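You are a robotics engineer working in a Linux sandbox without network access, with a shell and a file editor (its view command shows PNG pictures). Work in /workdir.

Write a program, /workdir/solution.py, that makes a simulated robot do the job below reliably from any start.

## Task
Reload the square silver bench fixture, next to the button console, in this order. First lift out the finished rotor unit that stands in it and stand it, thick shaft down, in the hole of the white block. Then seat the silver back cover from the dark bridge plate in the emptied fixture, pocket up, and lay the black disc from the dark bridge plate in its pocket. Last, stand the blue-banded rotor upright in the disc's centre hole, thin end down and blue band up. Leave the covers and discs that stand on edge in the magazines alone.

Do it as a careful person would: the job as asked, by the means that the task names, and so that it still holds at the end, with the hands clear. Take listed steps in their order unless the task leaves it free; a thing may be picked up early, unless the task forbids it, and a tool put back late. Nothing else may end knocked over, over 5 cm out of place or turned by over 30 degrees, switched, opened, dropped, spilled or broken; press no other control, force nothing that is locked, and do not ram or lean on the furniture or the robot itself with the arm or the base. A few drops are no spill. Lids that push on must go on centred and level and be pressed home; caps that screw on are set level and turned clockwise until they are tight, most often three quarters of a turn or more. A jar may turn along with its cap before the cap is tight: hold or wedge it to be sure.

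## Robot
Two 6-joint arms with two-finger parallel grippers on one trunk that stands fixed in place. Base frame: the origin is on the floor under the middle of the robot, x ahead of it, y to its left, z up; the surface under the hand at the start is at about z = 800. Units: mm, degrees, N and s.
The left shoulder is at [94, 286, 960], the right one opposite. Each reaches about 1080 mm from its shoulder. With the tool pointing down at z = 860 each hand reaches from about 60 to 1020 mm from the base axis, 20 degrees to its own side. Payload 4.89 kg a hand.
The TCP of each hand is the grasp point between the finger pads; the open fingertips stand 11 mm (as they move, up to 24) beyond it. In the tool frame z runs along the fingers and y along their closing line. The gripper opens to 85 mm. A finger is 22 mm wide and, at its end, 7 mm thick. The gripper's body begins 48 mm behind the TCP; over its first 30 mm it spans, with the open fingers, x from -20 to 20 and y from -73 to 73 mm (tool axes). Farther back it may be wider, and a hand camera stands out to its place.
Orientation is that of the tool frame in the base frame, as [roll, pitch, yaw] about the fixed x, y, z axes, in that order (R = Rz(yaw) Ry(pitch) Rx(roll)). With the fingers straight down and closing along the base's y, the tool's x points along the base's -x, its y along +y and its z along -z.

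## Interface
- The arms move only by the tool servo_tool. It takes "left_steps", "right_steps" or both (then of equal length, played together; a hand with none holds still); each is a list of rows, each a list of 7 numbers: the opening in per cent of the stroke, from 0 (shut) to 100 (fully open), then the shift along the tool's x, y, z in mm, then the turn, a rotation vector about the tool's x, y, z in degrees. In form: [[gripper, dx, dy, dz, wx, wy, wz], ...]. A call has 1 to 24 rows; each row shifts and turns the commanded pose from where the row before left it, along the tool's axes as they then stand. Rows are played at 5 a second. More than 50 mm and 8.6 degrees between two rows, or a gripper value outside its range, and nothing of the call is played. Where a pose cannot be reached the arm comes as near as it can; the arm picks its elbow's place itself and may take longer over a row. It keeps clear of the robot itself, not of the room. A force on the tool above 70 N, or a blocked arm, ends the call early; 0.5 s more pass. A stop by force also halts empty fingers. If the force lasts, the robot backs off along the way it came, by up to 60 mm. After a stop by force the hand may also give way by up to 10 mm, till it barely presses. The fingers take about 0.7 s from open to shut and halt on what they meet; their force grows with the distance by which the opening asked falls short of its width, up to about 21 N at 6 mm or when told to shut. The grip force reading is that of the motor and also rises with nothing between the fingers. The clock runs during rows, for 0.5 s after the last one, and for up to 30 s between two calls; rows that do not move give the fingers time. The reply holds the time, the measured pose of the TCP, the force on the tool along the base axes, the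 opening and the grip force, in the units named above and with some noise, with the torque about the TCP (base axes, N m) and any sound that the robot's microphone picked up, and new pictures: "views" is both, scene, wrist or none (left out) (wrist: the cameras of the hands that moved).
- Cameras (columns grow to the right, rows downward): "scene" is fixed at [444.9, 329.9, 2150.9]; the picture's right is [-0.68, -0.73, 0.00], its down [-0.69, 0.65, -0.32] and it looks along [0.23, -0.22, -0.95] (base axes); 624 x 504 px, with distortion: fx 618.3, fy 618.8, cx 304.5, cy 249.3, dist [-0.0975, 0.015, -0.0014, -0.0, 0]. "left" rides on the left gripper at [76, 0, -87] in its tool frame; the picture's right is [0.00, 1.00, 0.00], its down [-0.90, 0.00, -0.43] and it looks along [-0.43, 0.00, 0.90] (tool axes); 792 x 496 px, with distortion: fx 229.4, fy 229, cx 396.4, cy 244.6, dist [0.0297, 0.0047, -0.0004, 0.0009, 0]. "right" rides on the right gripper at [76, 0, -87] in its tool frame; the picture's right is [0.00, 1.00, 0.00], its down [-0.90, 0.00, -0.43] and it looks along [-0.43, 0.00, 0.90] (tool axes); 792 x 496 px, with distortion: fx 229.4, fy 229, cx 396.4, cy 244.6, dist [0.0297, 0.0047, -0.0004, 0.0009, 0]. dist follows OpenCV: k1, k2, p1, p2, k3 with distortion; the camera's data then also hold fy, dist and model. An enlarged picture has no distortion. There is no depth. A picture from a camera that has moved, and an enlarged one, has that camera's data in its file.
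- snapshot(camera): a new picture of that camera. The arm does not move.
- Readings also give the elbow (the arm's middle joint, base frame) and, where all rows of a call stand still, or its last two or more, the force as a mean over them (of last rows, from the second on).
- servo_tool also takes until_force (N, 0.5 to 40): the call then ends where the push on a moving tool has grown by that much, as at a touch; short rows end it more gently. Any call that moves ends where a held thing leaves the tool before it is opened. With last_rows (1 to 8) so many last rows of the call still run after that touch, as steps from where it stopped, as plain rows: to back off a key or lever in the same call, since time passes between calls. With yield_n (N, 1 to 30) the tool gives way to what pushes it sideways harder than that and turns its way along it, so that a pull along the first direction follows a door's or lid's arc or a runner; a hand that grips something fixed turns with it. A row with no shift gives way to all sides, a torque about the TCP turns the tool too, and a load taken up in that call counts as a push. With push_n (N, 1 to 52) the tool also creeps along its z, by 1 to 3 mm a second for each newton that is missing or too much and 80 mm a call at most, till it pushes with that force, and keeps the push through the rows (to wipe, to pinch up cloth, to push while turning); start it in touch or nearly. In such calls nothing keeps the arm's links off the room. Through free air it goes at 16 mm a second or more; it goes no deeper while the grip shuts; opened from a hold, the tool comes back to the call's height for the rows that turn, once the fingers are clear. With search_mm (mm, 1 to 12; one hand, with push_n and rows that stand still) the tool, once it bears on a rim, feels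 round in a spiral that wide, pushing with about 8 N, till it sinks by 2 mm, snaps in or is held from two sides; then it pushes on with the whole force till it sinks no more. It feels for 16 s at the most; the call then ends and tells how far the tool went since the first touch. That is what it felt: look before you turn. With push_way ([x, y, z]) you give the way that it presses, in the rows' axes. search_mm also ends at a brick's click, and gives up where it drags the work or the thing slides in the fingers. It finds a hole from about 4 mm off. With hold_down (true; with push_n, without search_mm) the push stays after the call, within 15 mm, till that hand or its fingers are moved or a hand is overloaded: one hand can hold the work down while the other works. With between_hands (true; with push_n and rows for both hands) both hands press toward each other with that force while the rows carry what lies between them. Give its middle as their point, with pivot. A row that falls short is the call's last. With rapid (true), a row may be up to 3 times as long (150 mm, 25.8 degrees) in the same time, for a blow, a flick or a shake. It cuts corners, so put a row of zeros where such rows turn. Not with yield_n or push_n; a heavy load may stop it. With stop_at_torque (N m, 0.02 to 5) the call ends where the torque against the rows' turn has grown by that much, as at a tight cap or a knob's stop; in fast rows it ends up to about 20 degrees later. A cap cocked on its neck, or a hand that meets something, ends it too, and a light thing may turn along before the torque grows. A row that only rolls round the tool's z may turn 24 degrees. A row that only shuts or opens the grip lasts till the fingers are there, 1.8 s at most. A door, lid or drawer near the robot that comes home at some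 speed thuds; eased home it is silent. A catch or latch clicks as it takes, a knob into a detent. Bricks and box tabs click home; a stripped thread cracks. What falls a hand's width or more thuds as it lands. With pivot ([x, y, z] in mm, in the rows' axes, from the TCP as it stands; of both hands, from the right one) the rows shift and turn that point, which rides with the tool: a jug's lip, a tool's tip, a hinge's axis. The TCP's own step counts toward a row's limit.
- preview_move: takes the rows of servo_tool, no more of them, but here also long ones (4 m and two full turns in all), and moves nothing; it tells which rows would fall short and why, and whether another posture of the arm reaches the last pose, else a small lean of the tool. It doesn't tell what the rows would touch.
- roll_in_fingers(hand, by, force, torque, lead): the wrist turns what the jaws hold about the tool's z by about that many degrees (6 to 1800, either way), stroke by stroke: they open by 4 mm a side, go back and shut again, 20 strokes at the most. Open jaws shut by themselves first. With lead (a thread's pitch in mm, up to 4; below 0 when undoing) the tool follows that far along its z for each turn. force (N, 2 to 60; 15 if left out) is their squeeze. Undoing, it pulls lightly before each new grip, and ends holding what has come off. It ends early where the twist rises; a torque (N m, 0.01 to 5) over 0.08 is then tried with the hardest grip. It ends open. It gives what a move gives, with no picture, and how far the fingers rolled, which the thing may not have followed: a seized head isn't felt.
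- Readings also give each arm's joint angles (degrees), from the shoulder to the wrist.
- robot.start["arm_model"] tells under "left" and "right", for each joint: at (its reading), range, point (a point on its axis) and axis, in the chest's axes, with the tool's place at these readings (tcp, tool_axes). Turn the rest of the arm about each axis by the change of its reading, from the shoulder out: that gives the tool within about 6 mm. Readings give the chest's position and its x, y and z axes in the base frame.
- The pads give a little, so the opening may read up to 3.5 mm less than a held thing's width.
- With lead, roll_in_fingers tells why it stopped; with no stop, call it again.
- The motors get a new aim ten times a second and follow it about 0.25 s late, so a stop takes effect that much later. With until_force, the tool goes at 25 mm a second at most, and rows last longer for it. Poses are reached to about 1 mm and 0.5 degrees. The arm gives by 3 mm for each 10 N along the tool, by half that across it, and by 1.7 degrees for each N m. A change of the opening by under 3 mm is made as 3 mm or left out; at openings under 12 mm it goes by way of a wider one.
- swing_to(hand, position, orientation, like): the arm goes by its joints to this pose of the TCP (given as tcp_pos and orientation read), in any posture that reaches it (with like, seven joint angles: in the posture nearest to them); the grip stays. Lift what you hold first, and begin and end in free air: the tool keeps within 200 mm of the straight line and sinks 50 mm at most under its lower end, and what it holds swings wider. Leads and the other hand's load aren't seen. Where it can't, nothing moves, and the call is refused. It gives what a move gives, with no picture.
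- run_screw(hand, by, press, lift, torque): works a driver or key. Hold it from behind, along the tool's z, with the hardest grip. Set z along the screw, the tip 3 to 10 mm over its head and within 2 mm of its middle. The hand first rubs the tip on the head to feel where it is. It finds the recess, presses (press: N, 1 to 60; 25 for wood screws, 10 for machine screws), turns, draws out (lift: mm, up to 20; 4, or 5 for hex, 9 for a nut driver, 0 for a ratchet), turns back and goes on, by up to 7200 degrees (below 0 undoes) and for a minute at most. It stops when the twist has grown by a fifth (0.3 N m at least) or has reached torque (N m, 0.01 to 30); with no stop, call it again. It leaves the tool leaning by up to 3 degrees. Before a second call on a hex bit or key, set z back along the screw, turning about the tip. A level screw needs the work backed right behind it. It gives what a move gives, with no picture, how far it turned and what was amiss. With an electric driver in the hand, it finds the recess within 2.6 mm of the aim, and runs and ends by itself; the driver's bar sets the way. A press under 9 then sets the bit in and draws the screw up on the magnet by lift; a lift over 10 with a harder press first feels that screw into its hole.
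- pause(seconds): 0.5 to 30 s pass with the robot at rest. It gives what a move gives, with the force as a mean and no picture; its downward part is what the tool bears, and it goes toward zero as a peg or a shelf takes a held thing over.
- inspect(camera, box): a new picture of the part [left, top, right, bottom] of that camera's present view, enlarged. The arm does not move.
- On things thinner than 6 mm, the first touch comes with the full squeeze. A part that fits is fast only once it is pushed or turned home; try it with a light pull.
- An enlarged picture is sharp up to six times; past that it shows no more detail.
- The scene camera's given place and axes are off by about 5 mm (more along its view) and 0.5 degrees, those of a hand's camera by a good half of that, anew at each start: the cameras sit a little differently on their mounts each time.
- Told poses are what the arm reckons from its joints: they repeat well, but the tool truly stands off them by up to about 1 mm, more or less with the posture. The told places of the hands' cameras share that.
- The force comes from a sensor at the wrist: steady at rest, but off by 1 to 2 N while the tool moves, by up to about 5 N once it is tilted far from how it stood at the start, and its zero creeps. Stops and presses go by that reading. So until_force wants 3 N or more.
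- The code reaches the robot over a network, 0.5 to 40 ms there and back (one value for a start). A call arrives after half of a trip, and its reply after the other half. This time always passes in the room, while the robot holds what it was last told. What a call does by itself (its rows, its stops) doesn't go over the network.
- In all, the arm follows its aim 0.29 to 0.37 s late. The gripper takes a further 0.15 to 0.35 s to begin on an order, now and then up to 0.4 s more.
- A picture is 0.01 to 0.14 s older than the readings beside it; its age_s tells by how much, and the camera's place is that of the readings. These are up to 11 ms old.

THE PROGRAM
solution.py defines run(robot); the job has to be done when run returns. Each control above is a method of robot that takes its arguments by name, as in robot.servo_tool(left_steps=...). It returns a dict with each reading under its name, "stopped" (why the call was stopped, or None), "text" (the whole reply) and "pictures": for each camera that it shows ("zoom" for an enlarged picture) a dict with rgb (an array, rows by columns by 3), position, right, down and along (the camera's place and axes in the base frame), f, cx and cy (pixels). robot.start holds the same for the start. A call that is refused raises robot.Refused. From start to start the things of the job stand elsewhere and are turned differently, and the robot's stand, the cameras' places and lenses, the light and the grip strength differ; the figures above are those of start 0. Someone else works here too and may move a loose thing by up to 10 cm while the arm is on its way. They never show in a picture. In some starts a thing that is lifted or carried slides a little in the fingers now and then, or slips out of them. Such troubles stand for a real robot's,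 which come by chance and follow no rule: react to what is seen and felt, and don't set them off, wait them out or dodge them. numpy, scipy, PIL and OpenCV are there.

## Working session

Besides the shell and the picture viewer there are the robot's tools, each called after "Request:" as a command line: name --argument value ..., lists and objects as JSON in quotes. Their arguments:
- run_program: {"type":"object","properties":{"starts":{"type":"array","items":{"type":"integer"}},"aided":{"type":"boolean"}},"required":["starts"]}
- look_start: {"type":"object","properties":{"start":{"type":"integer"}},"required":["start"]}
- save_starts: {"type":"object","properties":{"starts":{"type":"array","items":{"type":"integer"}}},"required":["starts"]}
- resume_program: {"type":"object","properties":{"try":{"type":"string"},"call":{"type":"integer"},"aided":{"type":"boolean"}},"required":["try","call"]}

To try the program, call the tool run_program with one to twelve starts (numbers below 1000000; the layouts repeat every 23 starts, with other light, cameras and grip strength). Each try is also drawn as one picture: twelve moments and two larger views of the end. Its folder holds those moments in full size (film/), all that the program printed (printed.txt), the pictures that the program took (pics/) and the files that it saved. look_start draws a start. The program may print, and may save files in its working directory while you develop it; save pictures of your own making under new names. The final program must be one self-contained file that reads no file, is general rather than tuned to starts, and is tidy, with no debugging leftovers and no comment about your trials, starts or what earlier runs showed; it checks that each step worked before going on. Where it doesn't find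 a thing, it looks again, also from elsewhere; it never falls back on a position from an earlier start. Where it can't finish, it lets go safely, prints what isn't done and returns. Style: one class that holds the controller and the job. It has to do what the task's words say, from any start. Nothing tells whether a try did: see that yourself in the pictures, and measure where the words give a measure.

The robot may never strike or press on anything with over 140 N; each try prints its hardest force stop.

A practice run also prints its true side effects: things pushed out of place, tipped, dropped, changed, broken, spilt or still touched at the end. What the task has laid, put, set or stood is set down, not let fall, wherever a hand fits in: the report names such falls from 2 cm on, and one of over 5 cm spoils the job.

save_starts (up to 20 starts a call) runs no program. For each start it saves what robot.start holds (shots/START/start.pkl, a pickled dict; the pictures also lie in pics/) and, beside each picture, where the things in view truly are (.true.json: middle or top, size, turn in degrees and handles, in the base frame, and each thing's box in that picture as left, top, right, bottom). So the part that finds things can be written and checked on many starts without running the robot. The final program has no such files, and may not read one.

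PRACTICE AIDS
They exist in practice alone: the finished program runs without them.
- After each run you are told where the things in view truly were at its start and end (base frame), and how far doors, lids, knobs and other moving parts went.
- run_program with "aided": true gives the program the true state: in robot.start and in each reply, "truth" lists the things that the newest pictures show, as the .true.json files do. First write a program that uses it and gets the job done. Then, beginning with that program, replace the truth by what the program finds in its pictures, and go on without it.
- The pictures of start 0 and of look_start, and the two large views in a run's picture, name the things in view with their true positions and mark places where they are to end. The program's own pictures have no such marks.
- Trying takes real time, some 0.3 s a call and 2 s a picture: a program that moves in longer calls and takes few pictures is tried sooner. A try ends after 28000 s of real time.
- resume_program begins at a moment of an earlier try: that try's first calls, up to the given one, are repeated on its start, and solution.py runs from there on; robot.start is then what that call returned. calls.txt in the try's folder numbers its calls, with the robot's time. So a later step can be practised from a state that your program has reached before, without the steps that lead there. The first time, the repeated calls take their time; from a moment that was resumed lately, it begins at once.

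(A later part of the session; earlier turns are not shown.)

```bash
cd /workdir; cut -c1-150 runs/026_start0/log.txt | grep -v "s:wide \(block\|cover\|disc\)" | head -70
```

```text
  [001] t464  pads 0.91 at [ 431.4  470.6 1090.8]  (0.2s)
  [002] t474  pads 0.93 at [ 425.3 -467.4 1099.2]  (0.2s)
  [003] t479 r:wide block 0.78 at [ 887.5 -187.7  805.8] err [ 0.5  0.3 -0.2] tilt 0.1/None (0.4s)
  search scene rotor [ 950. -108.] [40 40] ['0.61 [ 950. -112.]'] 0.8s
  search scene rotor [ 504.1 -314.3] [165. 136.] ['0.31 [ 533. -176.]'] 2.0s
  search scene rotor [ 898.  -198.7] [107. 111.] ['0.52 [ 950. -111.]'] 1.4s
  search scene rotor [952.1 -95.6] [96. 76.] ['0.60 [ 948. -112.]'] 1.1s
  search scene rotor [996.5 218.2] [64. 57.] ['0.13 [1037.  174.]'] 0.9s
  search scene rotor [847.7 307.2] [47. 46.] ['0.15 [804. 343.]'] 0.8s
  search scene rotor [539.1 123.4] [85. 77.] ['0.30 [526.  50.]'] 1.1s
  search scene rotor [718.3 448.7] [178.  91.] ['0.18 [834. 409.]'] 1.6s
  search scene rotor [463.6 469.6] [61. 70.] ['0.30 [404. 514.]'] 0.9s
  [004] t484 s:wide rotor 0.49 at [880.6 -68.1 822.1] err [ 1.8 -0.5 -3.4] tilt 89.6/90 (0.4s)
  [005] t502 l:wide rotor 0.55 at [878.6 -66.9 826.7] err [-0.   0.9  0.7] tilt 90.0/90 (0.8s)
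  [006] t502 l:wide block 0.74 at [ 887.1 -189.2  806.2] err [ 0.1 -1.1  0.2] tilt 0.2/None (0.3s)
  [007] t504 l:wide rotor 0.52 at [878.6 -66.8 826.4] err [-0.1  1.   0.5] tilt 89.9/90 (0.8s)
  [008] t504 l:wide block 0.75 at [ 886.9 -189.1  805.8] err [-0.1 -1.1 -0.2] tilt 0.3/None (0.3s)
MOVE rotor t504
DRAG rotor
  [009] t532 l:wide rotor 0.55 at [813.1  45.9 826.4] err [-0.8  0.3  0.4] tilt 90.0/90 (0.8s)
MOVE rotor t532
PICK rotor left [-33.  13.  -0.] grip at [-4.4 -0.  77. ]
  [010] t535 l:exact rotor 0.70 at [812.9  45.9 826.3] err [-1.   0.4  0.4] tilt 90.0/90 (0.2s)
  [011] t545 l:held rotor 0.69 at [812.8  45.8 826.1] err [-0.8  0.6  0.2] tilt 89.9/90 (0.2s)
  [012] t545 l:held rotor 0.69 at [812.9  45.7 825.9] err [-0.7  0.6  0.1] tilt 89.9/90 (0.6s)
  [013] t552 l:held rotor 0.70 at [653.5 281.6 890.6] err [-0.7  0.2  0.5] tilt 90.0/90 (0.2s)
  [014] t552 l:held rotor 0.70 at [653.5 281.6 890.6] err [-0.7  0.2  0.5] tilt 90.0/90 (0.6s)
  stop t558 touch [708.3, 226.9, 824.7] [0.3, -0.6, -5.2] 39.1
RELEASE rotor off seat [104.3 156.2   2.1] slant 89.9 tool [-45.3  13.1   0. ] F [0.3, -0.6, -5.2]
  [015] t566 l:wide rotor 0.56 at [653.9 280.9 820.6] err [-0.6  0.3  0.3] tilt 90.2/90 (0.4s)
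MOVE rotor t566
PICK rotor left [-45.1 -35.    0. ] grip at [-3.7  0.  86.6]
  [016] t570 l:exact rotor 0.48 at [654.7 280.7 820.1] err [ 0.  -0.1  0.2] tilt 90.0/90 (0.2s)
  [017] t579 l:held rotor 0.51 at [654.9 281.  820.2] err [0.1 0.1 0.1] tilt 90.1/90 (0.2s)
  [018] t579 l:held rotor 0.51 at [654.9 281.  820.4] err [ 0.1  0.1 -0. ] tilt 90.3/90 (0.4s)
RELEASE rotor off seat [105.1 155.2 115.6] slant 90.2 tool [-45.3 -34.5   0.1] F [0.4, -1.6, -0.2]
PRINT rotor: it slipped out of the fingers; trying again
  seated? cover True [0. 0. 0.] 0.0
  seated? disc True [0. 0. 0.] 0.0
  search scene rotor [711.3 223.3] [40 40] ['0.61 [727. 227.]'] 0.8s
  search scene rotor [ 503.2 -314.3] [164. 136.] ['0.29 [ 532. -176.]'] 2.0s
  search scene rotor [ 898.2 -198.7] [107. 111.] ['0.28 [ 880. -206.]'] 1.4s
  search scene rotor [948.1 -62.2] [100.  42.] ['0.17 [884. -94.]'] 1.0s
  search scene rotor [995.9 218.1] [65. 57.] ['0.12 [1036.  174.]'] 1.0s
  search scene rotor [724.8 227.5] [78. 75.] ['0.52 [729. 228.]'] 0.9s
  search scene rotor [847.7 307.1] [47. 46.] ['0.15 [804. 343.]'] 0.7s
  search scene rotor [539.9 124.2] [84. 77.] ['0.28 [515.  50.]'] 1.1s
  search scene rotor [718.8 448.8] [179.  91.] ['0.24 [791. 457.]'] 1.6s
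  search scene rotor [464.2 475.5] [61. 64.] ['0.34 [436. 539.]'] 0.9s
  [020] t598 s:wide rotor 0.44 at [672.  285.3 822.9] err [1.3 3.4 2.6] tilt 90.3/90 (0.3s)
  [021] t615 l:wide rotor 0.58 at [670.  282.3 820.5] err [-0.2  0.9  0.4] tilt 90.1/90 (0.4s)
  [022] t618 l:wide cover 0.61 at [549.7 125.5 821.3] err [-1.4  1.2  1.3] tilt 1.3/0 (0.5s)
  [023] t618 l:wide hub 0.86 at [549.6 126.2 834.8] err [-1.4  1.2  2.1] tilt 0.0/0 (0.2s)
  [024] t618 l:wide cover 0.59 at [549.4 125.6 821.5] err [-1.7  1.3  1.5] tilt 1.3/0 (0.5s)
  seated? cover True [-0.6  0.2  1.5] 0.2
  seated? disc True [0.2 1.  0.2] 0.0
MOVE rotor t618
PICK rotor left [-44.8 -35.   -0. ] grip at [-3.7 -0.  86.6]
  [025] t624 l:exact rotor 0.46 at [670.2 282.3 820.3] err [-0.3  0.7  0.3] tilt 90.0/90 (0.2s)
  [026] t634 l:held rotor 0.47 at [669.9 282.1 820.6] err [-0.6  0.5  0.6] tilt 90.0/90 (0.2s)
  [027] t634 l:held rotor 0.47 at [669.9 282.1 820.4] err [-0.6  0.5  0.8] tilt 89.7/90 (0.4s)
  [028] t644 l:held rotor 0.39 at [549.8 124.8 879.2] err [-2.4  2.1  0.2] tilt 0.3/1 (0.2s)
  [029] t644 l:held rotor 0.52 at [551.3 123.6 877.9] err [-0.2 -0.  -1.1] tilt 0.6/1 (0.4s)
     slid [0.  0.  3.9] 1.0 deg
  [030] t644 l:wide cover 0.66 at [550.4 124.6 819.5] err [-0.7  0.4 -0.5] tilt 0.9/0 (0.6s)
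  [031] t650 l:held rotor 0.51 at [550.3 124.5 850.6] err [ 0.4  0.2 -0.4] tilt 0.2/0 (0.2s)
  [032] t650 l:held rotor 0.51 at [549.7 125.8 850.9] err [ 0.4  0.1 -0.1] tilt 1.4/0 (0.4s)
  [033] t650 l:exact cover 0.65 at [551.  124.4 819.9] err [ 0.   0.4 -0.1] tilt 0.1/0 (0.2s)
  stop t658 touch [547.2, 131.1, 906.9] [-0.7, -1.1, -4.3] 39.6
  [034] t658 l:held rotor 0.55 at [550.9 124.3 817.6] err [-0.1  0.6 -0.4] tilt 0.2/0 (0.2s)
```

```bash
cd /workdir; ls; cat mk.sh; wc -l src.py; sed -n 1,330p src.py
```

```text
__pycache__
dev
mk.sh
pics
runs
shots
solution.py
src.py
start0
tab.py
#!/bin/sh
cat /workdir/src.py /workdir/dev/hooks.py $@ > /workdir/solution.py && python3 -m py_compile /workdir/solution.py
1258 src.py
"""Reload the bench fixture: unit into the white block, then cover, disc and rotor into the fixture.

Things are located by fitting models of their edges to enlarged pictures: roughly from the scene
camera, then exactly from a hand's camera. What a hand holds is measured again before it is set in,
and a step counts only once the thing is seen in its seat.

Poses are 4 x 4 frames in mm. A thing's frame has its origin at the end that finishes lowest, and z
along its axis.
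"""
import itertools

import cv2
import numpy as np
from numpy.linalg import inv, norm
from scipy.ndimage import map_coordinates
from scipy.spatial import cKDTree
from scipy.spatial.transform import Rotation

UP = np.array([0., 0., 1.])
FINGERS_DOWN = np.diag([-1., 1., -1., 1.])
SIDE = {'left': 1, 'right': -1}
BENCH, PLATE = 800., 806.


def frame(point=(0, 0, 0), yaw=0., pitch=0., roll=0.):
    pose = np.eye(4)
    pose[:3, :3] = Rotation.from_euler('ZYX', [yaw, pitch, roll], degrees=True).as_matrix()
    pose[:3, 3] = point
    return pose


def tool(point, heading=0., tilt=0., lean=0.):
    """A tool pose whose fingers are tilted from straight down toward the heading."""
    return frame(point, heading, -tilt, lean) @ FINGERS_DOWN


def tool_angles(pose):
    return Rotation.from_matrix((pose @ FINGERS_DOWN)[:3, :3]).as_euler('ZYX', degrees=True) * [1, -1, 1]


def apply(pose, points):
    return np.asarray(points, float) @ pose[:3, :3].T + pose[:3, 3]


def shifted(pose, shift):
    pose = pose.copy()
    pose[:3, 3] += shift
    return pose


def backed(pose, distance):
    return shifted(pose, -distance * pose[:3, 2])


def turned(pose, point, degrees):
    """The pose after a turn about a point, given as a rotation vector."""
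    turn = np.eye(4)
    turn[:3, :3] = Rotation.from_rotvec(degrees, degrees=True).as_matrix()
    return shifted(turn @ shifted(pose, -point), point)


def direction(vector):
    return np.degrees(np.arctan2(vector[1], vector[0]))


def slant(pose):
    return np.degrees(np.arccos(np.clip(pose[2, 2], -1, 1)))


def lies(pose):
    return 45 < slant(pose) < 135


def wrapped(degrees):
    return (degrees + 180) % 360 - 180


def grid(step, *spans):
    """Shifts about zero that fill the (low, high) spans."""
    axes = [step * np.arange(np.ceil(low / step), np.floor(high / step) + 1) for low, high in spans]
    return np.stack(np.meshgrid(*axes), -1).reshape(-1, 3)


def fingertip(gap):
    """How far the fingertips stand beyond the TCP."""
    return min(23., np.sqrt(57.1 ** 2 - (gap / 2 - 4.9) ** 2) - 33)


# An edge is a list of samples: point, tangent, and whether its left side is known to be the brighter.
def line(start, end, sign=0, step=2.5):
    span = np.subtract(end, start)
    count = max(1, round(norm(span) / step))
    tangent = span / norm(span) * (sign or 1)
    return np.array([[*(start + span * (i + .5) / count), *tangent, abs(sign)] for i in range(count)])


def ring(radius, z, sign=0, x=0, y=0):
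    angles = np.linspace(0, 2 * np.pi, int(12 + 1.8 * radius), endpoint=False)
    way = sign or 1
    return np.array([[x + radius * c, y + radius * s, z, -way * s, way * c, 0, abs(sign)]
                     for c, s in zip(np.cos(angles), np.sin(angles))])


def fourfold(*edges):
    edge = np.vstack(edges)
    turns = [frame(yaw=yaw) for yaw in (0, 90, 180, 270)]
    return np.vstack([np.c_[apply(turn, edge[:, :3]), apply(turn, edge[:, 3:6]), edge[:, 6]] for turn in turns])


def octagon(foot, top, a=39.5, b=26.5):
    rims = [line((a, -b, z), (a, b, z)) for z in (foot, top)] + [line((a, b, z), (b, a, z)) for z in (foot, top)]
    return fourfold(*rims, line((a, b, foot), (a, b, top)), line((b, a, foot), (b, a, top)))


def bearing(z):
    return np.vstack([ring(6.8, z, -1), ring(9.1, z, 1), ring(11.9, z, -1)])


def pads(gap):
    """The edges of both finger pads in the tool frame."""
    end, root, edges = fingertip(gap) - 2.2, fingertip(gap) - 36.35, []
    for side in (-1, 1):
        face, inner, outer = (side * (gap / 2 + depth) for depth in (.3, 1.7, 7.05))
        edges += [line((11.4, inner, end - 1), (11.4, inner, root), side, 1.5),
                  line((11.4, outer, root), (11.4, outer, end - 6), side, 1.5),
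                  line((-10.6, face, end - 3), (-10.6, face, root), 0, 1.5)]
        edges += [line((x, inner, z), (x, outer, z), 0, .6) for x, z in ((11.4, end), (11.4, root), (7.25, root))]
    return np.vstack(edges)


def solid(foot, top, radius=1e4, half=(1e4, 1e4), middle=(0, 0), bore=-1e4):
    """What an upright cylinder and an upright box have in common, less a bore."""
    return *middle, *half, radius, bore, foot, top


def hand_solids(gap):
    end = fingertip(gap)
    return ([solid(end - 38, end, half=(11.5, 7.3), middle=(0, side * (gap / 2 + 7))) for side in (-1, 1)]
            + [solid(-100, end - 36, half=(19, 22), middle=(0, side * (gap / 2 + 23))) for side in (-1, 1)]
            + [solid(-200, -57, half=(20, 45)), solid(-200, -85, 38)])


def hand_spheres(gap):
    """Spheres (x, y, z, radius) that cover the hand and its camera; the first 16 are on the fingers."""
    end, y = fingertip(gap), gap / 2
    fingers = [(11, y, end, 0), (11, y + 7, end, 0), (11, y + 13, end - 5, 0), (11, y + 13, end - 25, 0)]
    links = [(10, y + 24, end - 50, 8), (10, y / 2 + 43, -60, 8), (10, 62, -80, 10)]
    spheres = [(i * a, j * b, z, r) for a, b, z, r in fingers + links for i in (-1, 1) for j in (-1, 1)]
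    spheres += [(x, j * 14, z, 4) for x, z in ((75, -117), (102, -105), (92, -84), (64, -95)) for j in (-1, 1)]
    spheres += [(0, 0, -68, 20), (-44, 0, -95, 18), (-44, 0, -112, 18)] + [(0, 0, z, 40) for z in (-125, -160, -200)]
    return np.array(spheres, float)


# The unit's cap spins freely, so in a hand the unit is known by its round part alone, the 'spindle'.
SPINDLE_SOLIDS = [solid(0, 56, 9.4), solid(56, 62, 11), solid(62.2, 123.8, 19.6), solid(128.5, 131.5, 37.3)]
SPINDLE_EDGES = [ring(radius, z) for radius, z in (
    (9, 0), (11, 55.8), (19.7, 62), (19.8, 64.4), (19.8, 93), (19.8, 121.6), (19.6, 123.9), (37.4, 128.5))]
SPINDLE_BARRELS = [(9.5, 1, 56), (19.8, 63, 123)]
SOLIDS = {
    'block': [solid(0, 67.1, half=(55, 55), bore=13.4)],
    'fixture': [solid(0, 19.8, half=(56, 56), bore=14)]
               + [solid(20, 27.4, half=(4.8, 20), middle=(x, 0)) for x in (-48, 48)]
               + [solid(20, 27.4, half=(20, 4.8), middle=(0, y)) for y in (-48, 48)],
    'cover': [solid(0, 12.8, 46.5, (39.4, 39.4), bore=6.8), solid(12.8, 21, 46.5, (39.4, 39.4), bore=32),
              solid(21, 23.2, 37.2, bore=32)],
    'disc': [solid(.5, 8.8, 29.7, bore=7.6)],
    'rotor': [solid(0, 2, 4.5), solid(1.8, 24, 6), solid(24, 30, 8.4), solid(30, 36, 12), solid(36.2, 97.8, 19.6),
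              solid(98, 104, 10.9), solid(104, 159.7, 9.4)],
    'unit': SPINDLE_SOLIDS + [solid(131.5, 152, 46.5, (39.4, 39.4))],
    'spindle': SPINDLE_SOLIDS + [solid(131.5, 152, 47)],
    'hub': [],
}
EDGES = {name: np.vstack(edges) for name, edges in {
    'block': [ring(13.4, 67.1, -1),
              fourfold(line((55.3, -55.3, 67.7), (55.3, 55.3, 67.7), 1, 4), line((55.3, -55.3, 0), (55.3, 55.3, 0), 0, 4),
                       line((55.3, 55.3, 0), (55.3, 55.3, 68), 0, 4))],
    'fixture': [ring(14.8, 19.8),
                fourfold(line((56.1, -56, 19.8), (56.1, 56, 19.8)), line((56, -56, .5), (56, 56, .5)),
                         line((43.2, -18, 27.3), (43.2, 18, 27.3)), line((52.9, -18, 27.8), (52.9, 18, 27.8)),
                         ring(2, 20.3, -1, 48, 48), ring(1.5, 27.6, -1, 48, 0))],
    'cover': [octagon(0, 21), ring(37.3, 24), ring(32, 23.1), bearing(12.8), ring(13.9, 12.8)],
    'disc': [ring(29.8, 8.6, -1), ring(30, .5, -1), ring(9.1, 8.9, 1), ring(7.7, 8.9, -1)],
    'hub': [ring(9.1, 8.9, 1), ring(7.7, 8.9, -1)],
    'rotor': [ring(radius, z) for radius, z in (
        (4.5, 0), (6.1, 1.8), (8.4, 24), (12, 30), (19.3, 36), (19.7, 38.3), (19.8, 67), (19.6, 98), (10.9, 104.2),
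        (9.5, 108.4), (9.5, 118.4), (9.4, 159.7))],
    'unit': SPINDLE_EDGES + [octagon(131.5, 152.5)],
    'spindle': SPINDLE_EDGES,
}.items()}
BARRELS = {'rotor': [(6, 1.5, 24), (19.8, 37, 97), (9.5, 104, 159)], 'disc': [(30, .6, 8.4)],
           'unit': SPINDLE_BARRELS, 'spindle': SPINDLE_BARRELS}
BLUE_BAND = (0, 0, 113)
SIZE = {'block': (78, 68), 'fixture': (79, 28), 'cover': (48, 24), 'disc': (30, 9), 'rotor': (20, 160),
        'unit': (48, 160)}
LEAST_MATCH = {'block': .5, 'fixture': .35, 'cover': .4, 'disc': .45, 'rotor': .27, 'unit': .38,
               'spindle': .26, 'hub': .62, 'pads': .4}
SHAFTS = ('unit', 'rotor')
LYING = {'unit': (77, 27), 'rotor': (90, 20)}   # slant, and height of the middle over the surface
RESTING_SLANTS = {'unit': [0, 77, 168], 'rotor': [90]}
LEANING_SLANTS = {'unit': [30, 45, 60, 92, 107, 122], 'rotor': [50, 70, 110, 130], 'cover': [15, 30, 45],
                  'disc': [20, 40, 60, 80]}

# The station in the fixture's frame: console, stop button, rack and tray, and the indexing machine.
FURNITURE = [solid(0, 52, half=(66, 162), middle=(0, -258)), solid(0, 80, half=(32, 32), middle=(12, -380)),
             solid(0, 32, half=(85, 210), middle=(5, -660)), solid(0, 500, half=(320, 330), middle=(800, 650)),
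             solid(0, 500, half=(320, 300), middle=(640, 720))]
PLATE_EDGE, CLEAR_STRIP = 250, 160
WORK_AREA = (-200, 560), (-560, 400)

# Each step: what centres the thing; its foot's height in that; the depth of the way in; from how far over
# the seat it may be let go; the push that ends the way in; its width; and the opening to take it with.
STEPS = {
    'unit': dict(base='block', seat=6, depth=62, slack=14, push=10, width=39.5, opening=64),
    'cover': dict(base='fixture', seat=20, depth=8, slack=5, push=6, width=80, opening=85),
    'disc': dict(base='cover', seat=13, depth=11, slack=15, push=4, width=60, opening=76),
    'rotor': dict(base='cover', seat=-2, depth=26, slack=8, push=12, width=39.5, opening=55),
}
UNDER = {'unit': ['block'], 'cover': ['fixture'], 'disc': ['cover', 'fixture'], 'rotor': ['disc', 'cover', 'fixture']}


class FixtureReloader:
    """A RuntimeError ends one attempt at a step; a LookupError ends the job."""

    def __init__(self, robot):
        self.robot = robot
        self.reading = robot.start
        self.lens = robot.start['pictures']
        self.shoulder = {hand: np.add(robot.start['chest position'], robot.start['arm_model'][hand]['point'][0])
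                         for hand in SIDE}
        self.mount = {}
        for camera, view in self.lens.items():
            pose = np.vstack([np.c_[view['right'], view['down'], view['along'], view['position']], [0, 0, 0, 1]])
            self.mount[camera] = inv(self.tcp(camera)) @ pose if camera in SIDE else pose
        self.opening = {hand: 85. for hand in SIDE}
        self.at = {}        # where the things that no hand holds were last seen
        self.held = None    # hand, name, and the thing's pose in the tool frame
        self.pictures = {}  # those taken since the last move
        self.backdrop = None

    # The job

    def run(self):
        left = list(STEPS)
        try:
            self.get_ready()
            while left:
                self.bring(left[0])
                left.pop(0)
            left = ['unit']
            self.bring('unit')
            print('Done: the unit stands in the block; cover, disc and rotor are in the fixture.')
        except (LookupError, RuntimeError, self.robot.Refused) as trouble:
            print(f'Not done ({trouble}): ' + ', '.join(f'{name} into {UNDER[name][0]}' for name in left))
        self.finish()

    def get_ready(self):
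        for hand in SIDE:
            self.park(hand)
            self.calibrate(hand)
        seen_from_above = self.find('unit')
        self.at['fixture'] = frame([*self.at['unit'][:2, 3], BENCH])
        self.survey('fixture')
        error = (self.at['fixture'] - self.at['unit'])[:3, 3] + 4 * UP
        if seen_from_above:
            self.mount['scene'] = shifted(self.mount['scene'], error)
        self.at['unit'] = shifted(self.at['unit'], error)
        for name in ('block', 'rotor', 'cover', 'disc'):
            self.find(name)
        self.backdrop = self.overview()

    def bring(self, name):
        """Works on one step until the thing is seen in its seat."""
        base, below = STEPS[name]['base'], UNDER[name][0]
        troubled = False
        for _ in range(20):
            try:
                if troubled:
                    self.set_aside()
                    self.review(name)
                elif base not in STEPS and not self.seated(name):
                    self.survey(base)
                hand = self.survey(name, troubled)
                if self.in_base(name):
                    self.look(hand, base)
                    if base in STEPS and not self.seated(base):
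                        self.bring(base)
                        continue
                    if self.seated(name):
                        self.at[name] = self.seat(name) if name in SHAFTS else self.at[name]
                        return
                elif troubled:
                    (self.bring if below in STEPS else self.survey)(below)
                troubled = False
                self.move(name)
            except (RuntimeError, self.robot.Refused) as trouble:
                print(f'{name}: {trouble}; trying again')
                troubled = True
        raise LookupError(f'the {name} would not go in')

    def move(self, name):
        """Takes the thing to its seat or, where no grip allows that, to where it can be taken anew."""
        plan = self.plan(name, self.at[name], self.seats(name), True)
        if plan:
            self.pick(name, *plan[1:])
            self.insert()
        elif name == 'disc' and self.in_base(name):
            self.centre_disc()
        else:
            rests = self.rests(name)
            plan = self.plan(name, self.at[name], rests, False)
            if plan:
                self.pick(name, *plan[1:])
                self.lay_down(rests)
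            else:
                self.drag(name)

    def review(self, name):
        """Looks again for the loose things that may have been moved, other than the one in work."""
        for other in ('block', 'rotor', 'cover', 'disc'):
            if other != name and not self.seated(other):
                self.find(other)

    def finish(self):
        for action in (self.set_aside, self.put_down_here, lambda: self.park('left'), lambda: self.park('right')):
            try:
                action()
            except (LookupError, RuntimeError, self.robot.Refused) as trouble:
                print(f'While clearing the hands: {trouble}')

    def seat(self, name):
```

```bash
cd /workdir; sed -n 330,720p src.py
```

```text
    def seat(self, name):
        base = self.at[STEPS[name]['base']]
        return frame(base[:3, 3] + STEPS[name]['seat'] * UP, direction(base[:, 0]))

    def in_base(self, name):
        return name in STEPS and norm(self.at[name][:2, 3] - self.seat(name)[:2, 3]) < 25

    def seated(self, name):
        if not self.in_base(name):
            return False
        error = self.at[name][:3, 3] - self.seat(name)[:3, 3]
        aside, high, tilt = {'unit': (18, 6, 10), 'cover': (5, 3, 3), 'disc': (4, 3, 3), 'rotor': (7, 4, 7)}[name]
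        return norm(error[:2]) < aside and abs(error[2]) < high and slant(self.at[name]) < tilt

    # Taking and setting down

    def pick(self, name, hand, grip):
        """Goes in front of the thing, measures it once more, takes it and lifts it clear."""
        step, standoff = STEPS[name], self.standoff(name, self.at[name])
        self.opening[hand] = step['opening']
        self.travel(hand, backed(self.at[name] @ grip, standoff))
        if not self.look(hand, name, exact=True):
            raise RuntimeError('it has been moved')
        pose = self.at[name] @ grip
        self.settle(hand, backed(pose, standoff))
        if not self.follow(hand, pose, 5, until_force=8):
            self.settle(hand, pose)
        elif norm(self.tcp(hand)[:3, 3] - pose[:3, 3]) > 8:
            self.follow(hand, backed(pose, standoff), 10)
            raise RuntimeError('the fingers met something')
        self.fingers(hand, 0)
        self.held = hand, name, inv(self.tcp(hand)) @ self.at.pop(name)
        planned = self.middle(name, self.held_pose())
        if (abs(self.gap(hand) - step['width']) > 5 or not self.check_hold()
                or norm(self.middle(name, self.held_pose()) - planned) > 10):
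            self.release()
            raise RuntimeError('the grip missed')
        lifts = [self.within_reach(hand, shifted(self.tcp(hand), rise * UP)) for rise in range(25, 135, 10)]
        rooms = [self.room(hand, lift, self.obstacles(), self.gap(hand), self.held) for lift in lifts]
        free = (lift for lift, room, above in zip(lifts, rooms, rooms[1:]) if room > (8 if above < room + 2 else 22))
        self.go(hand, next(free, lifts[-1]), 8)

    def insert(self):
        hand, name, _ = self.held
        step = STEPS[name]
        base, high, low = step['base'], step['depth'] + 35, step['depth'] + 7
        if name == 'unit':
            self.leave_console()
        for nudge in (0, 0, 1.5, -1.5, 0, 3, -3):
            self.travel(hand, self.tool_for(self.landing(self.seats(name), True), high))
            if not self.check_hold():
                raise RuntimeError('it cannot be made out in the hand')
            if not self.look(hand, base) and base == 'block':
                self.leave_console(always=True)
                self.find(base)
                continue
            goal = self.landing(self.seats(name), True)
            self.travel(hand, self.tool_for(goal, high))
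            self.follow(hand, self.tool_for(goal, low), 5, until_force=8)
            if self.check_hold() and self.line_up(goal, low, nudge):
                self.check_hold()
                if self.held_pose()[2, 3] - self.seat(name)[2, 3] < step['slack']:
                    self.release()
                    self.at[name] = goal
                    return
            self.go(hand, shifted(self.tcp(hand), (goal[2, 3] + high - self.held_pose()[2, 3]) * UP), 8)
        raise RuntimeError('it does not go in')

    def line_up(self, goal, low, nudge):
        """Centres the held thing just over its seat and lowers it until it bears; False if the seat is off."""
        hand, name, _ = self.held
        step = STEPS[name]
        before = self.seat(name)
        if not self.look(hand, step['base'], exact=True) and step['base'] == 'block':
            return False
        ahead = frame(yaw=tool_angles(self.tcp(hand))[0])[:3, 0]
        goal = shifted(self.seat(name) @ inv(before) @ goal, nudge * ahead)
        over = self.tool_for(goal, low)
        if norm(self.held_pose()[:3, 3] - goal[:3, 3] - low * UP) > 8 or not self.best_goal(self.held, [(0, goal)], True):
            return False
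        self.settle(hand, over)
        if not self.follow(hand, self.tool_for(goal, step['slack'] + 2), 3, until_force=step['push']):
            self.follow(hand, self.tool_for(goal, -7), 1.5, until_force=step['push'])
        return True

    def centre_disc(self):
        """Pushes a disc that has caught on the cover's rim toward the middle, so that it sinks into the pocket."""
        disc, obstacles = self.at['disc'], self.obstacles(['disc'] + UNDER['disc'])
        over = apply(self.at['cover'], (0, 0, SIZE['cover'][1] + 1.5 + fingertip(61)))
        poses = [tool(over, direction(disc[:, 2]) + turn) for turn in (-90, 90)]
        options = [(self.strain(hand, [pose], obstacles, 85), hand, pose) for hand in SIDE for pose in poses]
        _, hand, pose = min(options, key=lambda option: 1e3 if option[0] is None else option[0])
        start = shifted(pose, (disc[:3, 3] - over) * [1, 1, 0])
        self.opening[hand] = 85
        self.travel(hand, backed(start, 55))
        self.follow(hand, start, 4, until_force=5)
        self.fingers(hand, 61)
        self.follow(hand, pose, 2, until_force=8)
        self.fingers(hand, 85)
        self.go(hand, backed(pose, 55), 10)
        self.at['disc'] = self.seat('disc')

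    def drag(self, name):
        """Pinches a thing by a shaft or wall and draws it over the surface, out of a place where no grip is to be had."""
        pose, others, everything = self.at[name], self.obstacles([name]), self.obstacles()
        body, middle = self.spheres(name, pose), self.middle(name, pose)
        shifts = []
        for heading, length in itertools.product(range(0, 360, 20), (50, 90, 130)):
            shift = length * frame(yaw=heading)[:3, 0]
            rooms = [self.distance(body + [*(shift * part), 0], others) for part in np.linspace(0, 1, 9)]
            end = middle + shift
            if min(rooms) > min(rooms[0], 10) - 3 and self.surface(end) <= self.surface(middle):
                free = min(self.distance(np.array([[*end, 0]]), others), 100)
                shifts.append((length / 10 - free + max(0, apply(inv(self.station()), end)[0] - 350), shift))
        takings = [(self.strain(hand, [pose @ grip, backed(pose @ grip, 55)], everything, 32), hand, pose @ grip)
                   for grip in self.pinches(name, pose) for hand in SIDE]
        takings = sorted((taking for taking in takings if taking[0] is not None), key=lambda taking: taking[0])
        for (_, shift), (_, hand, start) in itertools.product(sorted(shifts, key=lambda option: option[0]), takings[:30]):
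            way = [shifted(start, shift * part) for part in (.25, .5, .75, 1)]
            if self.strain(hand, way + [backed(way[-1], 55)], others, 32, False) is not None:
                self.opening[hand] = 32
                self.travel(hand, backed(start, 55))
                if not self.follow(hand, start, 4, until_force=8):
                    self.fingers(hand, 0)
                    self.follow(hand, way[-1], 4, until_force=20)
                    self.at[name] = self.tcp(hand) @ inv(start) @ pose
                    self.fingers(hand, 32)
                self.go(hand, backed(self.tcp(hand), 55), 10)
                return
        raise RuntimeError('no hand can get at it')

    def leave_console(self, always=False):
        """Carries the held thing out in front of the fixture, so that its way leads over no button."""
        hand, name, _ = self.held
        here = self.held_pose()[:3, 3]
        front = shifted(self.tcp(hand), (apply(self.station(), (200, 0, 0)) - here) * [1, 1, 0])
        if (always or apply(inv(self.station()), here)[0] < 60) and self.arm(hand, front) is not None:
            self.travel(hand, front)

    def lay_down(self, rests):
        hand = self.held[0]
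        self.travel(hand, self.tool_for(self.landing(rests, False), 70))
        seen = self.check_hold()
        goal = self.landing(rests, False)
        self.travel(hand, self.tool_for(goal, 30 if seen else 70))
        if not self.follow(hand, self.tool_for(goal, 12), 4, until_force=6):
            self.follow(hand, self.tool_for(goal, -15), 1.5, until_force=6)
        self.release()

    def set_aside(self):
        """Puts a held thing on the clear strip: in a pose of rest if the hold allows, else as it hangs."""
        if not self.held:
            return
        hand, name, _ = self.held
        rests = self.rests(name)
        if not rests:
            raise RuntimeError('there is no free place for it')
        if self.best_goal(self.held, rests, False):
            self.lay_down(rests)
        else:
            self.travel(hand, tool([*self.middle(name, rests[0][1])[:2], BENCH + 190], tool_angles(self.tcp(hand))[0]))
            self.put_down_here()

    def put_down_here(self):
        if self.held:
            hand = self.held[0]
            self.follow(hand, shifted(self.tcp(hand), (BENCH - self.tcp(hand)[2, 3]) * UP), 3, until_force=8)
            self.release()

    def release(self):
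        hand, name, _ = self.held
        self.at[name], self.held = self.held_pose(), None
        self.fingers(hand, STEPS[name]['opening'])
        self.follow(hand, self.within_reach(hand, backed(self.tcp(hand), self.standoff(name, self.at[name]))), 10)

    def held_pose(self):
        return self.tcp(self.held[0]) @ self.held[2]

    def tool_for(self, goal, height):
        """The tool pose that has the held thing so high over the goal."""
        return shifted(goal @ inv(self.held[2]), height * UP)

    @staticmethod
    def standoff(name, pose):
        return 90 if name in SHAFTS and not lies(pose) else 55

    # Planning

    def seats(self, name):
        return [(0, self.seat(name) @ frame(yaw=yaw)) for yaw in range(0, 360, 90 if name == 'cover' else 15)]

    def rests(self, name):
        """Free places on the bench from which the thing can be taken onward, with their costs."""
        half, obstacles = SIZE[name][1] / 2, self.obstacles([name])

        def places(tilt, height, goals, seating):
            for y, yaw in itertools.product((-60, 20, 100, 180), range(0, 360, 45 if tilt else 15)):
                pose = self.station() @ frame((CLEAR_STRIP, y, height), yaw, tilt) @ frame((0, 0, -half))
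                if self.distance(self.spheres(name, pose), obstacles) > 15:
                    plan = self.plan(name, pose, goals, seating, 1)
                    yield (plan[0] if plan else 400) + 100 * (not seating), pose

        rests = list(places(*(LYING[name] if name == 'rotor' else (0, half)), self.seats(name), True))
        return rests + list(places(*LYING[name], rests, False)) if name == 'unit' else rests

    def grips(self, name, pose, seating):
        """Yields a cost and a tool pose in the thing's frame for each way to hold it."""
        if name in SHAFTS:
            down, lying = direction(-pose[2, :2]), lies(pose)
            if name == 'rotor' and seating:
                ways = [(abs(angle - 55) / 2, angle, 84, 0) for angle in (45, 55, 65)]
            elif name == 'rotor':
                ways = [(abs(angle - 90) / 2 + abs(height - 78) + flip / 30, angle, height, flip)
                        for angle in range(55, 142, 8) for height in (78, 86, 66, 54) for flip in (0, 180)]
            elif slant(pose) > 45:
                ways = [((angle - 80) / 2, angle, min(angle + 19, 103), flip)
                        for angle in range(80, 129, 8) for flip in (0, 180) if not seating]
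            else:
                ways = [(0, 65, 83, 0), (2, 70, 88, 0)]
            leans = (0, -12, 12, -24, 24, -36, 36) if lying else range(-180, 180, 15)
            for (cost, angle, height, flip), lean, back in itertools.product(ways, leans, (4.5, 9, 14)):
                grip = frame(yaw=down + lean) @ tool((0, 0, height), 0, angle) @ frame((0, 0, -back), flip)
                yield cost + 2 * back + lying * abs(lean) / 2, grip
        else:
            low, lead, turn = (10, 11, 90) if name == 'cover' else (1.8, 8, 15)
            reach = fingertip(STEPS[name]['width'] - 1)
            for tilt, yaw in itertools.product(range(0, 57, 4), range(0, 360, turn)):
                c, s = np.cos(np.radians(tilt)), np.sin(np.radians(tilt))
                point = lead * c * min(1, tilt / 40) - reach * s, 0, low + reach * c + 11 * s
                yield tilt / 2, frame(yaw=yaw) @ tool(point, 0, tilt)

    @staticmethod
    def pinches(name, pose):
        """Tool poses in the thing's frame that take a lying shaft near its end, or the cover by its wall."""
        if name in SHAFTS:
            heights = (8, 16, 130, 150) if name == 'rotor' else (15, 35)
            return [frame(yaw=direction(-pose[2, :2]) + lean) @ tool((0, 0, height), 0, angle) @ frame((0, 0, -15), flip)
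                    for height in heights for angle in range(30, 151, 15) for lean in range(-60, 61, 15)
                    for flip in (0, 180)]
        return [frame(yaw=yaw) @ backed(tool((0, y, 16.5 + tilt / 5), 0, tilt), 23)
                for yaw in range(0, 360, 90) for y in (-36, 36) for tilt in range(0, 41, 10) if name == 'cover']

    def plan(self, name, pose, goals, seating, enough=40):
        """The cost, hand and grip that best take the thing from its pose to one of the goals, or None."""
        step = STEPS[name]
        inside = norm(pose[:2, 3] - self.seat(name)[:2, 3]) < 70
        obstacles, everything = self.obstacles([name] + UNDER[name] * int(inside)), self.obstacles([name])
        standoff = self.standoff(name, pose)
        plans, landings = [], {}
        for cost, grip in sorted(self.grips(name, pose, seating), key=lambda option: option[0]):
            if plans and (len(plans) >= enough or cost > min(plan[0] for plan in plans)):
                break
            taking, hold = pose @ grip, self.aligned(name, inv(grip))
            way = [backed(taking, standoff * part) for part in (0, .5, 1)] + [shifted(taking, 20 * UP)]
            for hand in SIDE:
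                strain = self.strain(hand, way, obstacles, step['opening'])
                gaps = step['opening'], step['width']
                if strain is None or min(self.room(hand, taking, everything, gap) for gap in gaps) < 0:
                    continue
                key = hand, (hold.round(2) + 0.).tobytes()
                if key not in landings:
                    landings[key] = self.best_goal((hand, name, hold), goals, seating)
                if landings[key]:
                    plans.append((cost + strain + landings[key][0], hand, grip))
        return min(plans, key=lambda plan: plan[0], default=None)

    def best_goal(self, held, goals, seating, heading=None):
        hand, name, hold = held
        step = STEPS[name]
        obstacles = self.obstacles([name] + UNDER[name] * seating)
        options = []
        for cost, goal in goals:
            pose = goal @ inv(hold)
            way = [pose, shifted(pose, (step['depth'] * seating + 40) * UP), backed(pose, self.standoff(name, goal))]
            strain = self.strain(hand, way, obstacles, step['opening'], seating)
            if strain is not None:
                swing = 0 if heading is None else abs(wrapped(tool_angles(pose)[0] - heading)) / 8
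                options.append((cost + strain + swing, goal))
        return min(options, key=lambda option: option[0], default=None)

    def landing(self, goals, seating):
        best = self.best_goal(self.held, goals, seating, tool_angles(self.tcp(self.held[0]))[0])
        if not best:
            raise RuntimeError('the arm cannot set it down as it is held')
        return best[1]

    def strain(self, hand, way, obstacles, gap, floor=True):
        """A cost for how tight and awkward these tool poses are; None if one cannot be had."""
        room = 1e3
        for pose in way:
            room = min(room, self.room(hand, pose, obstacles, gap, finger_floor=floor))
            if room < 3:
                return None
        stretched = any(self.arm(hand, pose, 28) is None for pose in way)
        twist = abs(wrapped(tool_angles(way[0])[0] - direction(way[0][:3, 3] - self.shoulder[hand])))
        return 1.5 * max(0, 25 - room) + 6 * stretched + twist / 15

    @staticmethod
    def aligned(name, hold):
        """The nearest hold that is square to the pads and midway between them, with y along the closing line."""
        x, _, z = hold[:3, 2]
        spin = 180 if name in SHAFTS and x > 0 else 0
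        return frame(hold[:3, 3] * [1, 0, 1], pitch=direction((z, x))) @ frame(yaw=spin)

    # Keeping clear

    def station(self):
        """The fixture's frame or, before it is found, the middle of the bench ahead of the robot."""
        return self.at.get('fixture', frame((600, 100, BENCH)))

    def surface(self, points):
        return np.where(points[..., 0] > self.station()[0, 3] + PLATE_EDGE - 5, PLATE, BENCH)

    def obstacles(self, skip=()):
        groups = [(SOLIDS[name], pose) for name, pose in self.at.items() if name not in skip]
        groups.append((FURNITURE, self.station()))
        return (np.array([part for parts, _ in groups for part in parts], float),
                np.array([inv(pose)[:3] for parts, pose in groups for _ in parts]))

    @staticmethod
    def distance(spheres, obstacles):
        parts, into = obstacles
        x, y, z = np.moveaxis(into[:, :, :3] @ spheres[:, :3].T + into[:, :, 3:], 1, 0)
        mx, my, hx, hy, radius, bore, foot, top = parts.T[..., None]
        aside = np.max([abs(x - mx) - hx, abs(y - my) - hy, np.hypot(x, y) - radius, bore - np.hypot(x, y)], 0)
        above = np.maximum(foot - z, z - top)
        outside = np.hypot(np.maximum(aside, 0), np.maximum(above, 0))
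        return (outside + np.minimum(np.maximum(aside, above), 0) - spheres[:, 3]).min()

    @staticmethod
    def spheres(name, pose):
        """Points round the rims of a thing, as spheres of no size."""
        angles = np.arange(12) * np.pi / 6
        points = [np.c_[radius * np.cos(angles), radius * np.sin(angles), np.full(12, z)]
                  for *_, radius, _, foot, top in SOLIDS[name] for z in (foot, top)]
        return np.c_[apply(pose, np.vstack(points)), np.zeros(12 * len(points))]

    def arm(self, hand, pose, least_bend=12):
        """Spheres round the wrist and forearm for a tool pose; None if it is out of the arm's easy range."""
        along, side = pose[:3, 2], SIDE[hand]
        wrist = pose[:3, 3] - 242 * along
        reach = wrist - self.shoulder[hand]
        if norm(reach[:2]) < 250:
            return None
        swing = np.arctan2(reach[1], reach[0]) + side * np.arcsin(134 / norm(reach[:2]))
        out, across = np.array([[np.cos(swing), np.sin(swing), 0], [-np.sin(swing), np.cos(swing), 0]])
        if abs(along @ across) > np.cos(np.radians(15 + least_bend / 2)) or along[2] > -.06:
            return None
        link = np.cross(along, across) / np.sqrt(1 - (along @ across) ** 2)
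        r, z = (reach - 100 * link) @ out, (reach - 100 * link)[2]
        bend = np.arccos(np.clip((r * r + z * z - 425 ** 2 - 392 ** 2) / (2 * 425 * 392), -1, 1))
        if not least_bend < np.degrees(bend) < 150 or np.cross(link, along) @ pose[:3, 1] < -.94:
            return None
        lift = np.arctan2(r, z) - np.arctan2(392 * np.sin(bend), 425 + 392 * np.cos(bend))
        elbow = self.shoulder[hand] + 425 * (np.sin(lift) * out + np.cos(lift) * UP)
        second = wrist - 100 * link
        first = second + 127 * side * across
        middles = [wrist, wrist - 25 * along, second, second - 22 * link, (first + second) / 2, first,
                   first + 25 * side * across, .8 * first + .2 * elbow, .6 * first + .4 * elbow]
        return np.c_[middles, np.full(len(middles), 46)]

    def room(self, hand, pose, obstacles, gap, held=None, least_bend=12, finger_floor=True):
        """The clearance of arm, hand and load at a tool pose. The fingertips need only stay off the surface."""
        links = self.arm(hand, pose, least_bend)
        if links is None:
            return -1e3
        spheres = hand_spheres(gap)
        spheres[:, :3] = apply(pose, spheres[:, :3])
        spheres = np.vstack([spheres, links] + ([self.spheres(held[1], pose @ held[2])] if held else []))
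        height = spheres[:, 2] - spheres[:, 3] - self.surface(spheres)
        if finger_floor and height[:16].min() < -1.5:
            return -1.
        return min(self.distance(spheres, obstacles), height[16:].min())

    def drawn_in(self, hand, pose, distance):
        inward = (self.shoulder[hand] - pose[:3, 3]) * [1, 1, 0]
        return shifted(pose, inward * distance / norm(inward))

    def within_reach(self, hand, pose):
        """The pose, drawn toward the shoulder if the arm falls short of it."""
        nearer = (self.drawn_in(hand, pose, distance) for distance in range(0, 200, 5))
        return next((near for near in nearer if self.arm(hand, near, 9) is not None), pose)

    # Moving

    def tcp(self, hand):
        roll, pitch, yaw = self.reading[hand + '_orientation']
        return frame(self.reading[hand + '_tcp_pos'], yaw, pitch, roll)

    def gap(self, hand):
        return self.reading[hand + '_finger_gap']
```

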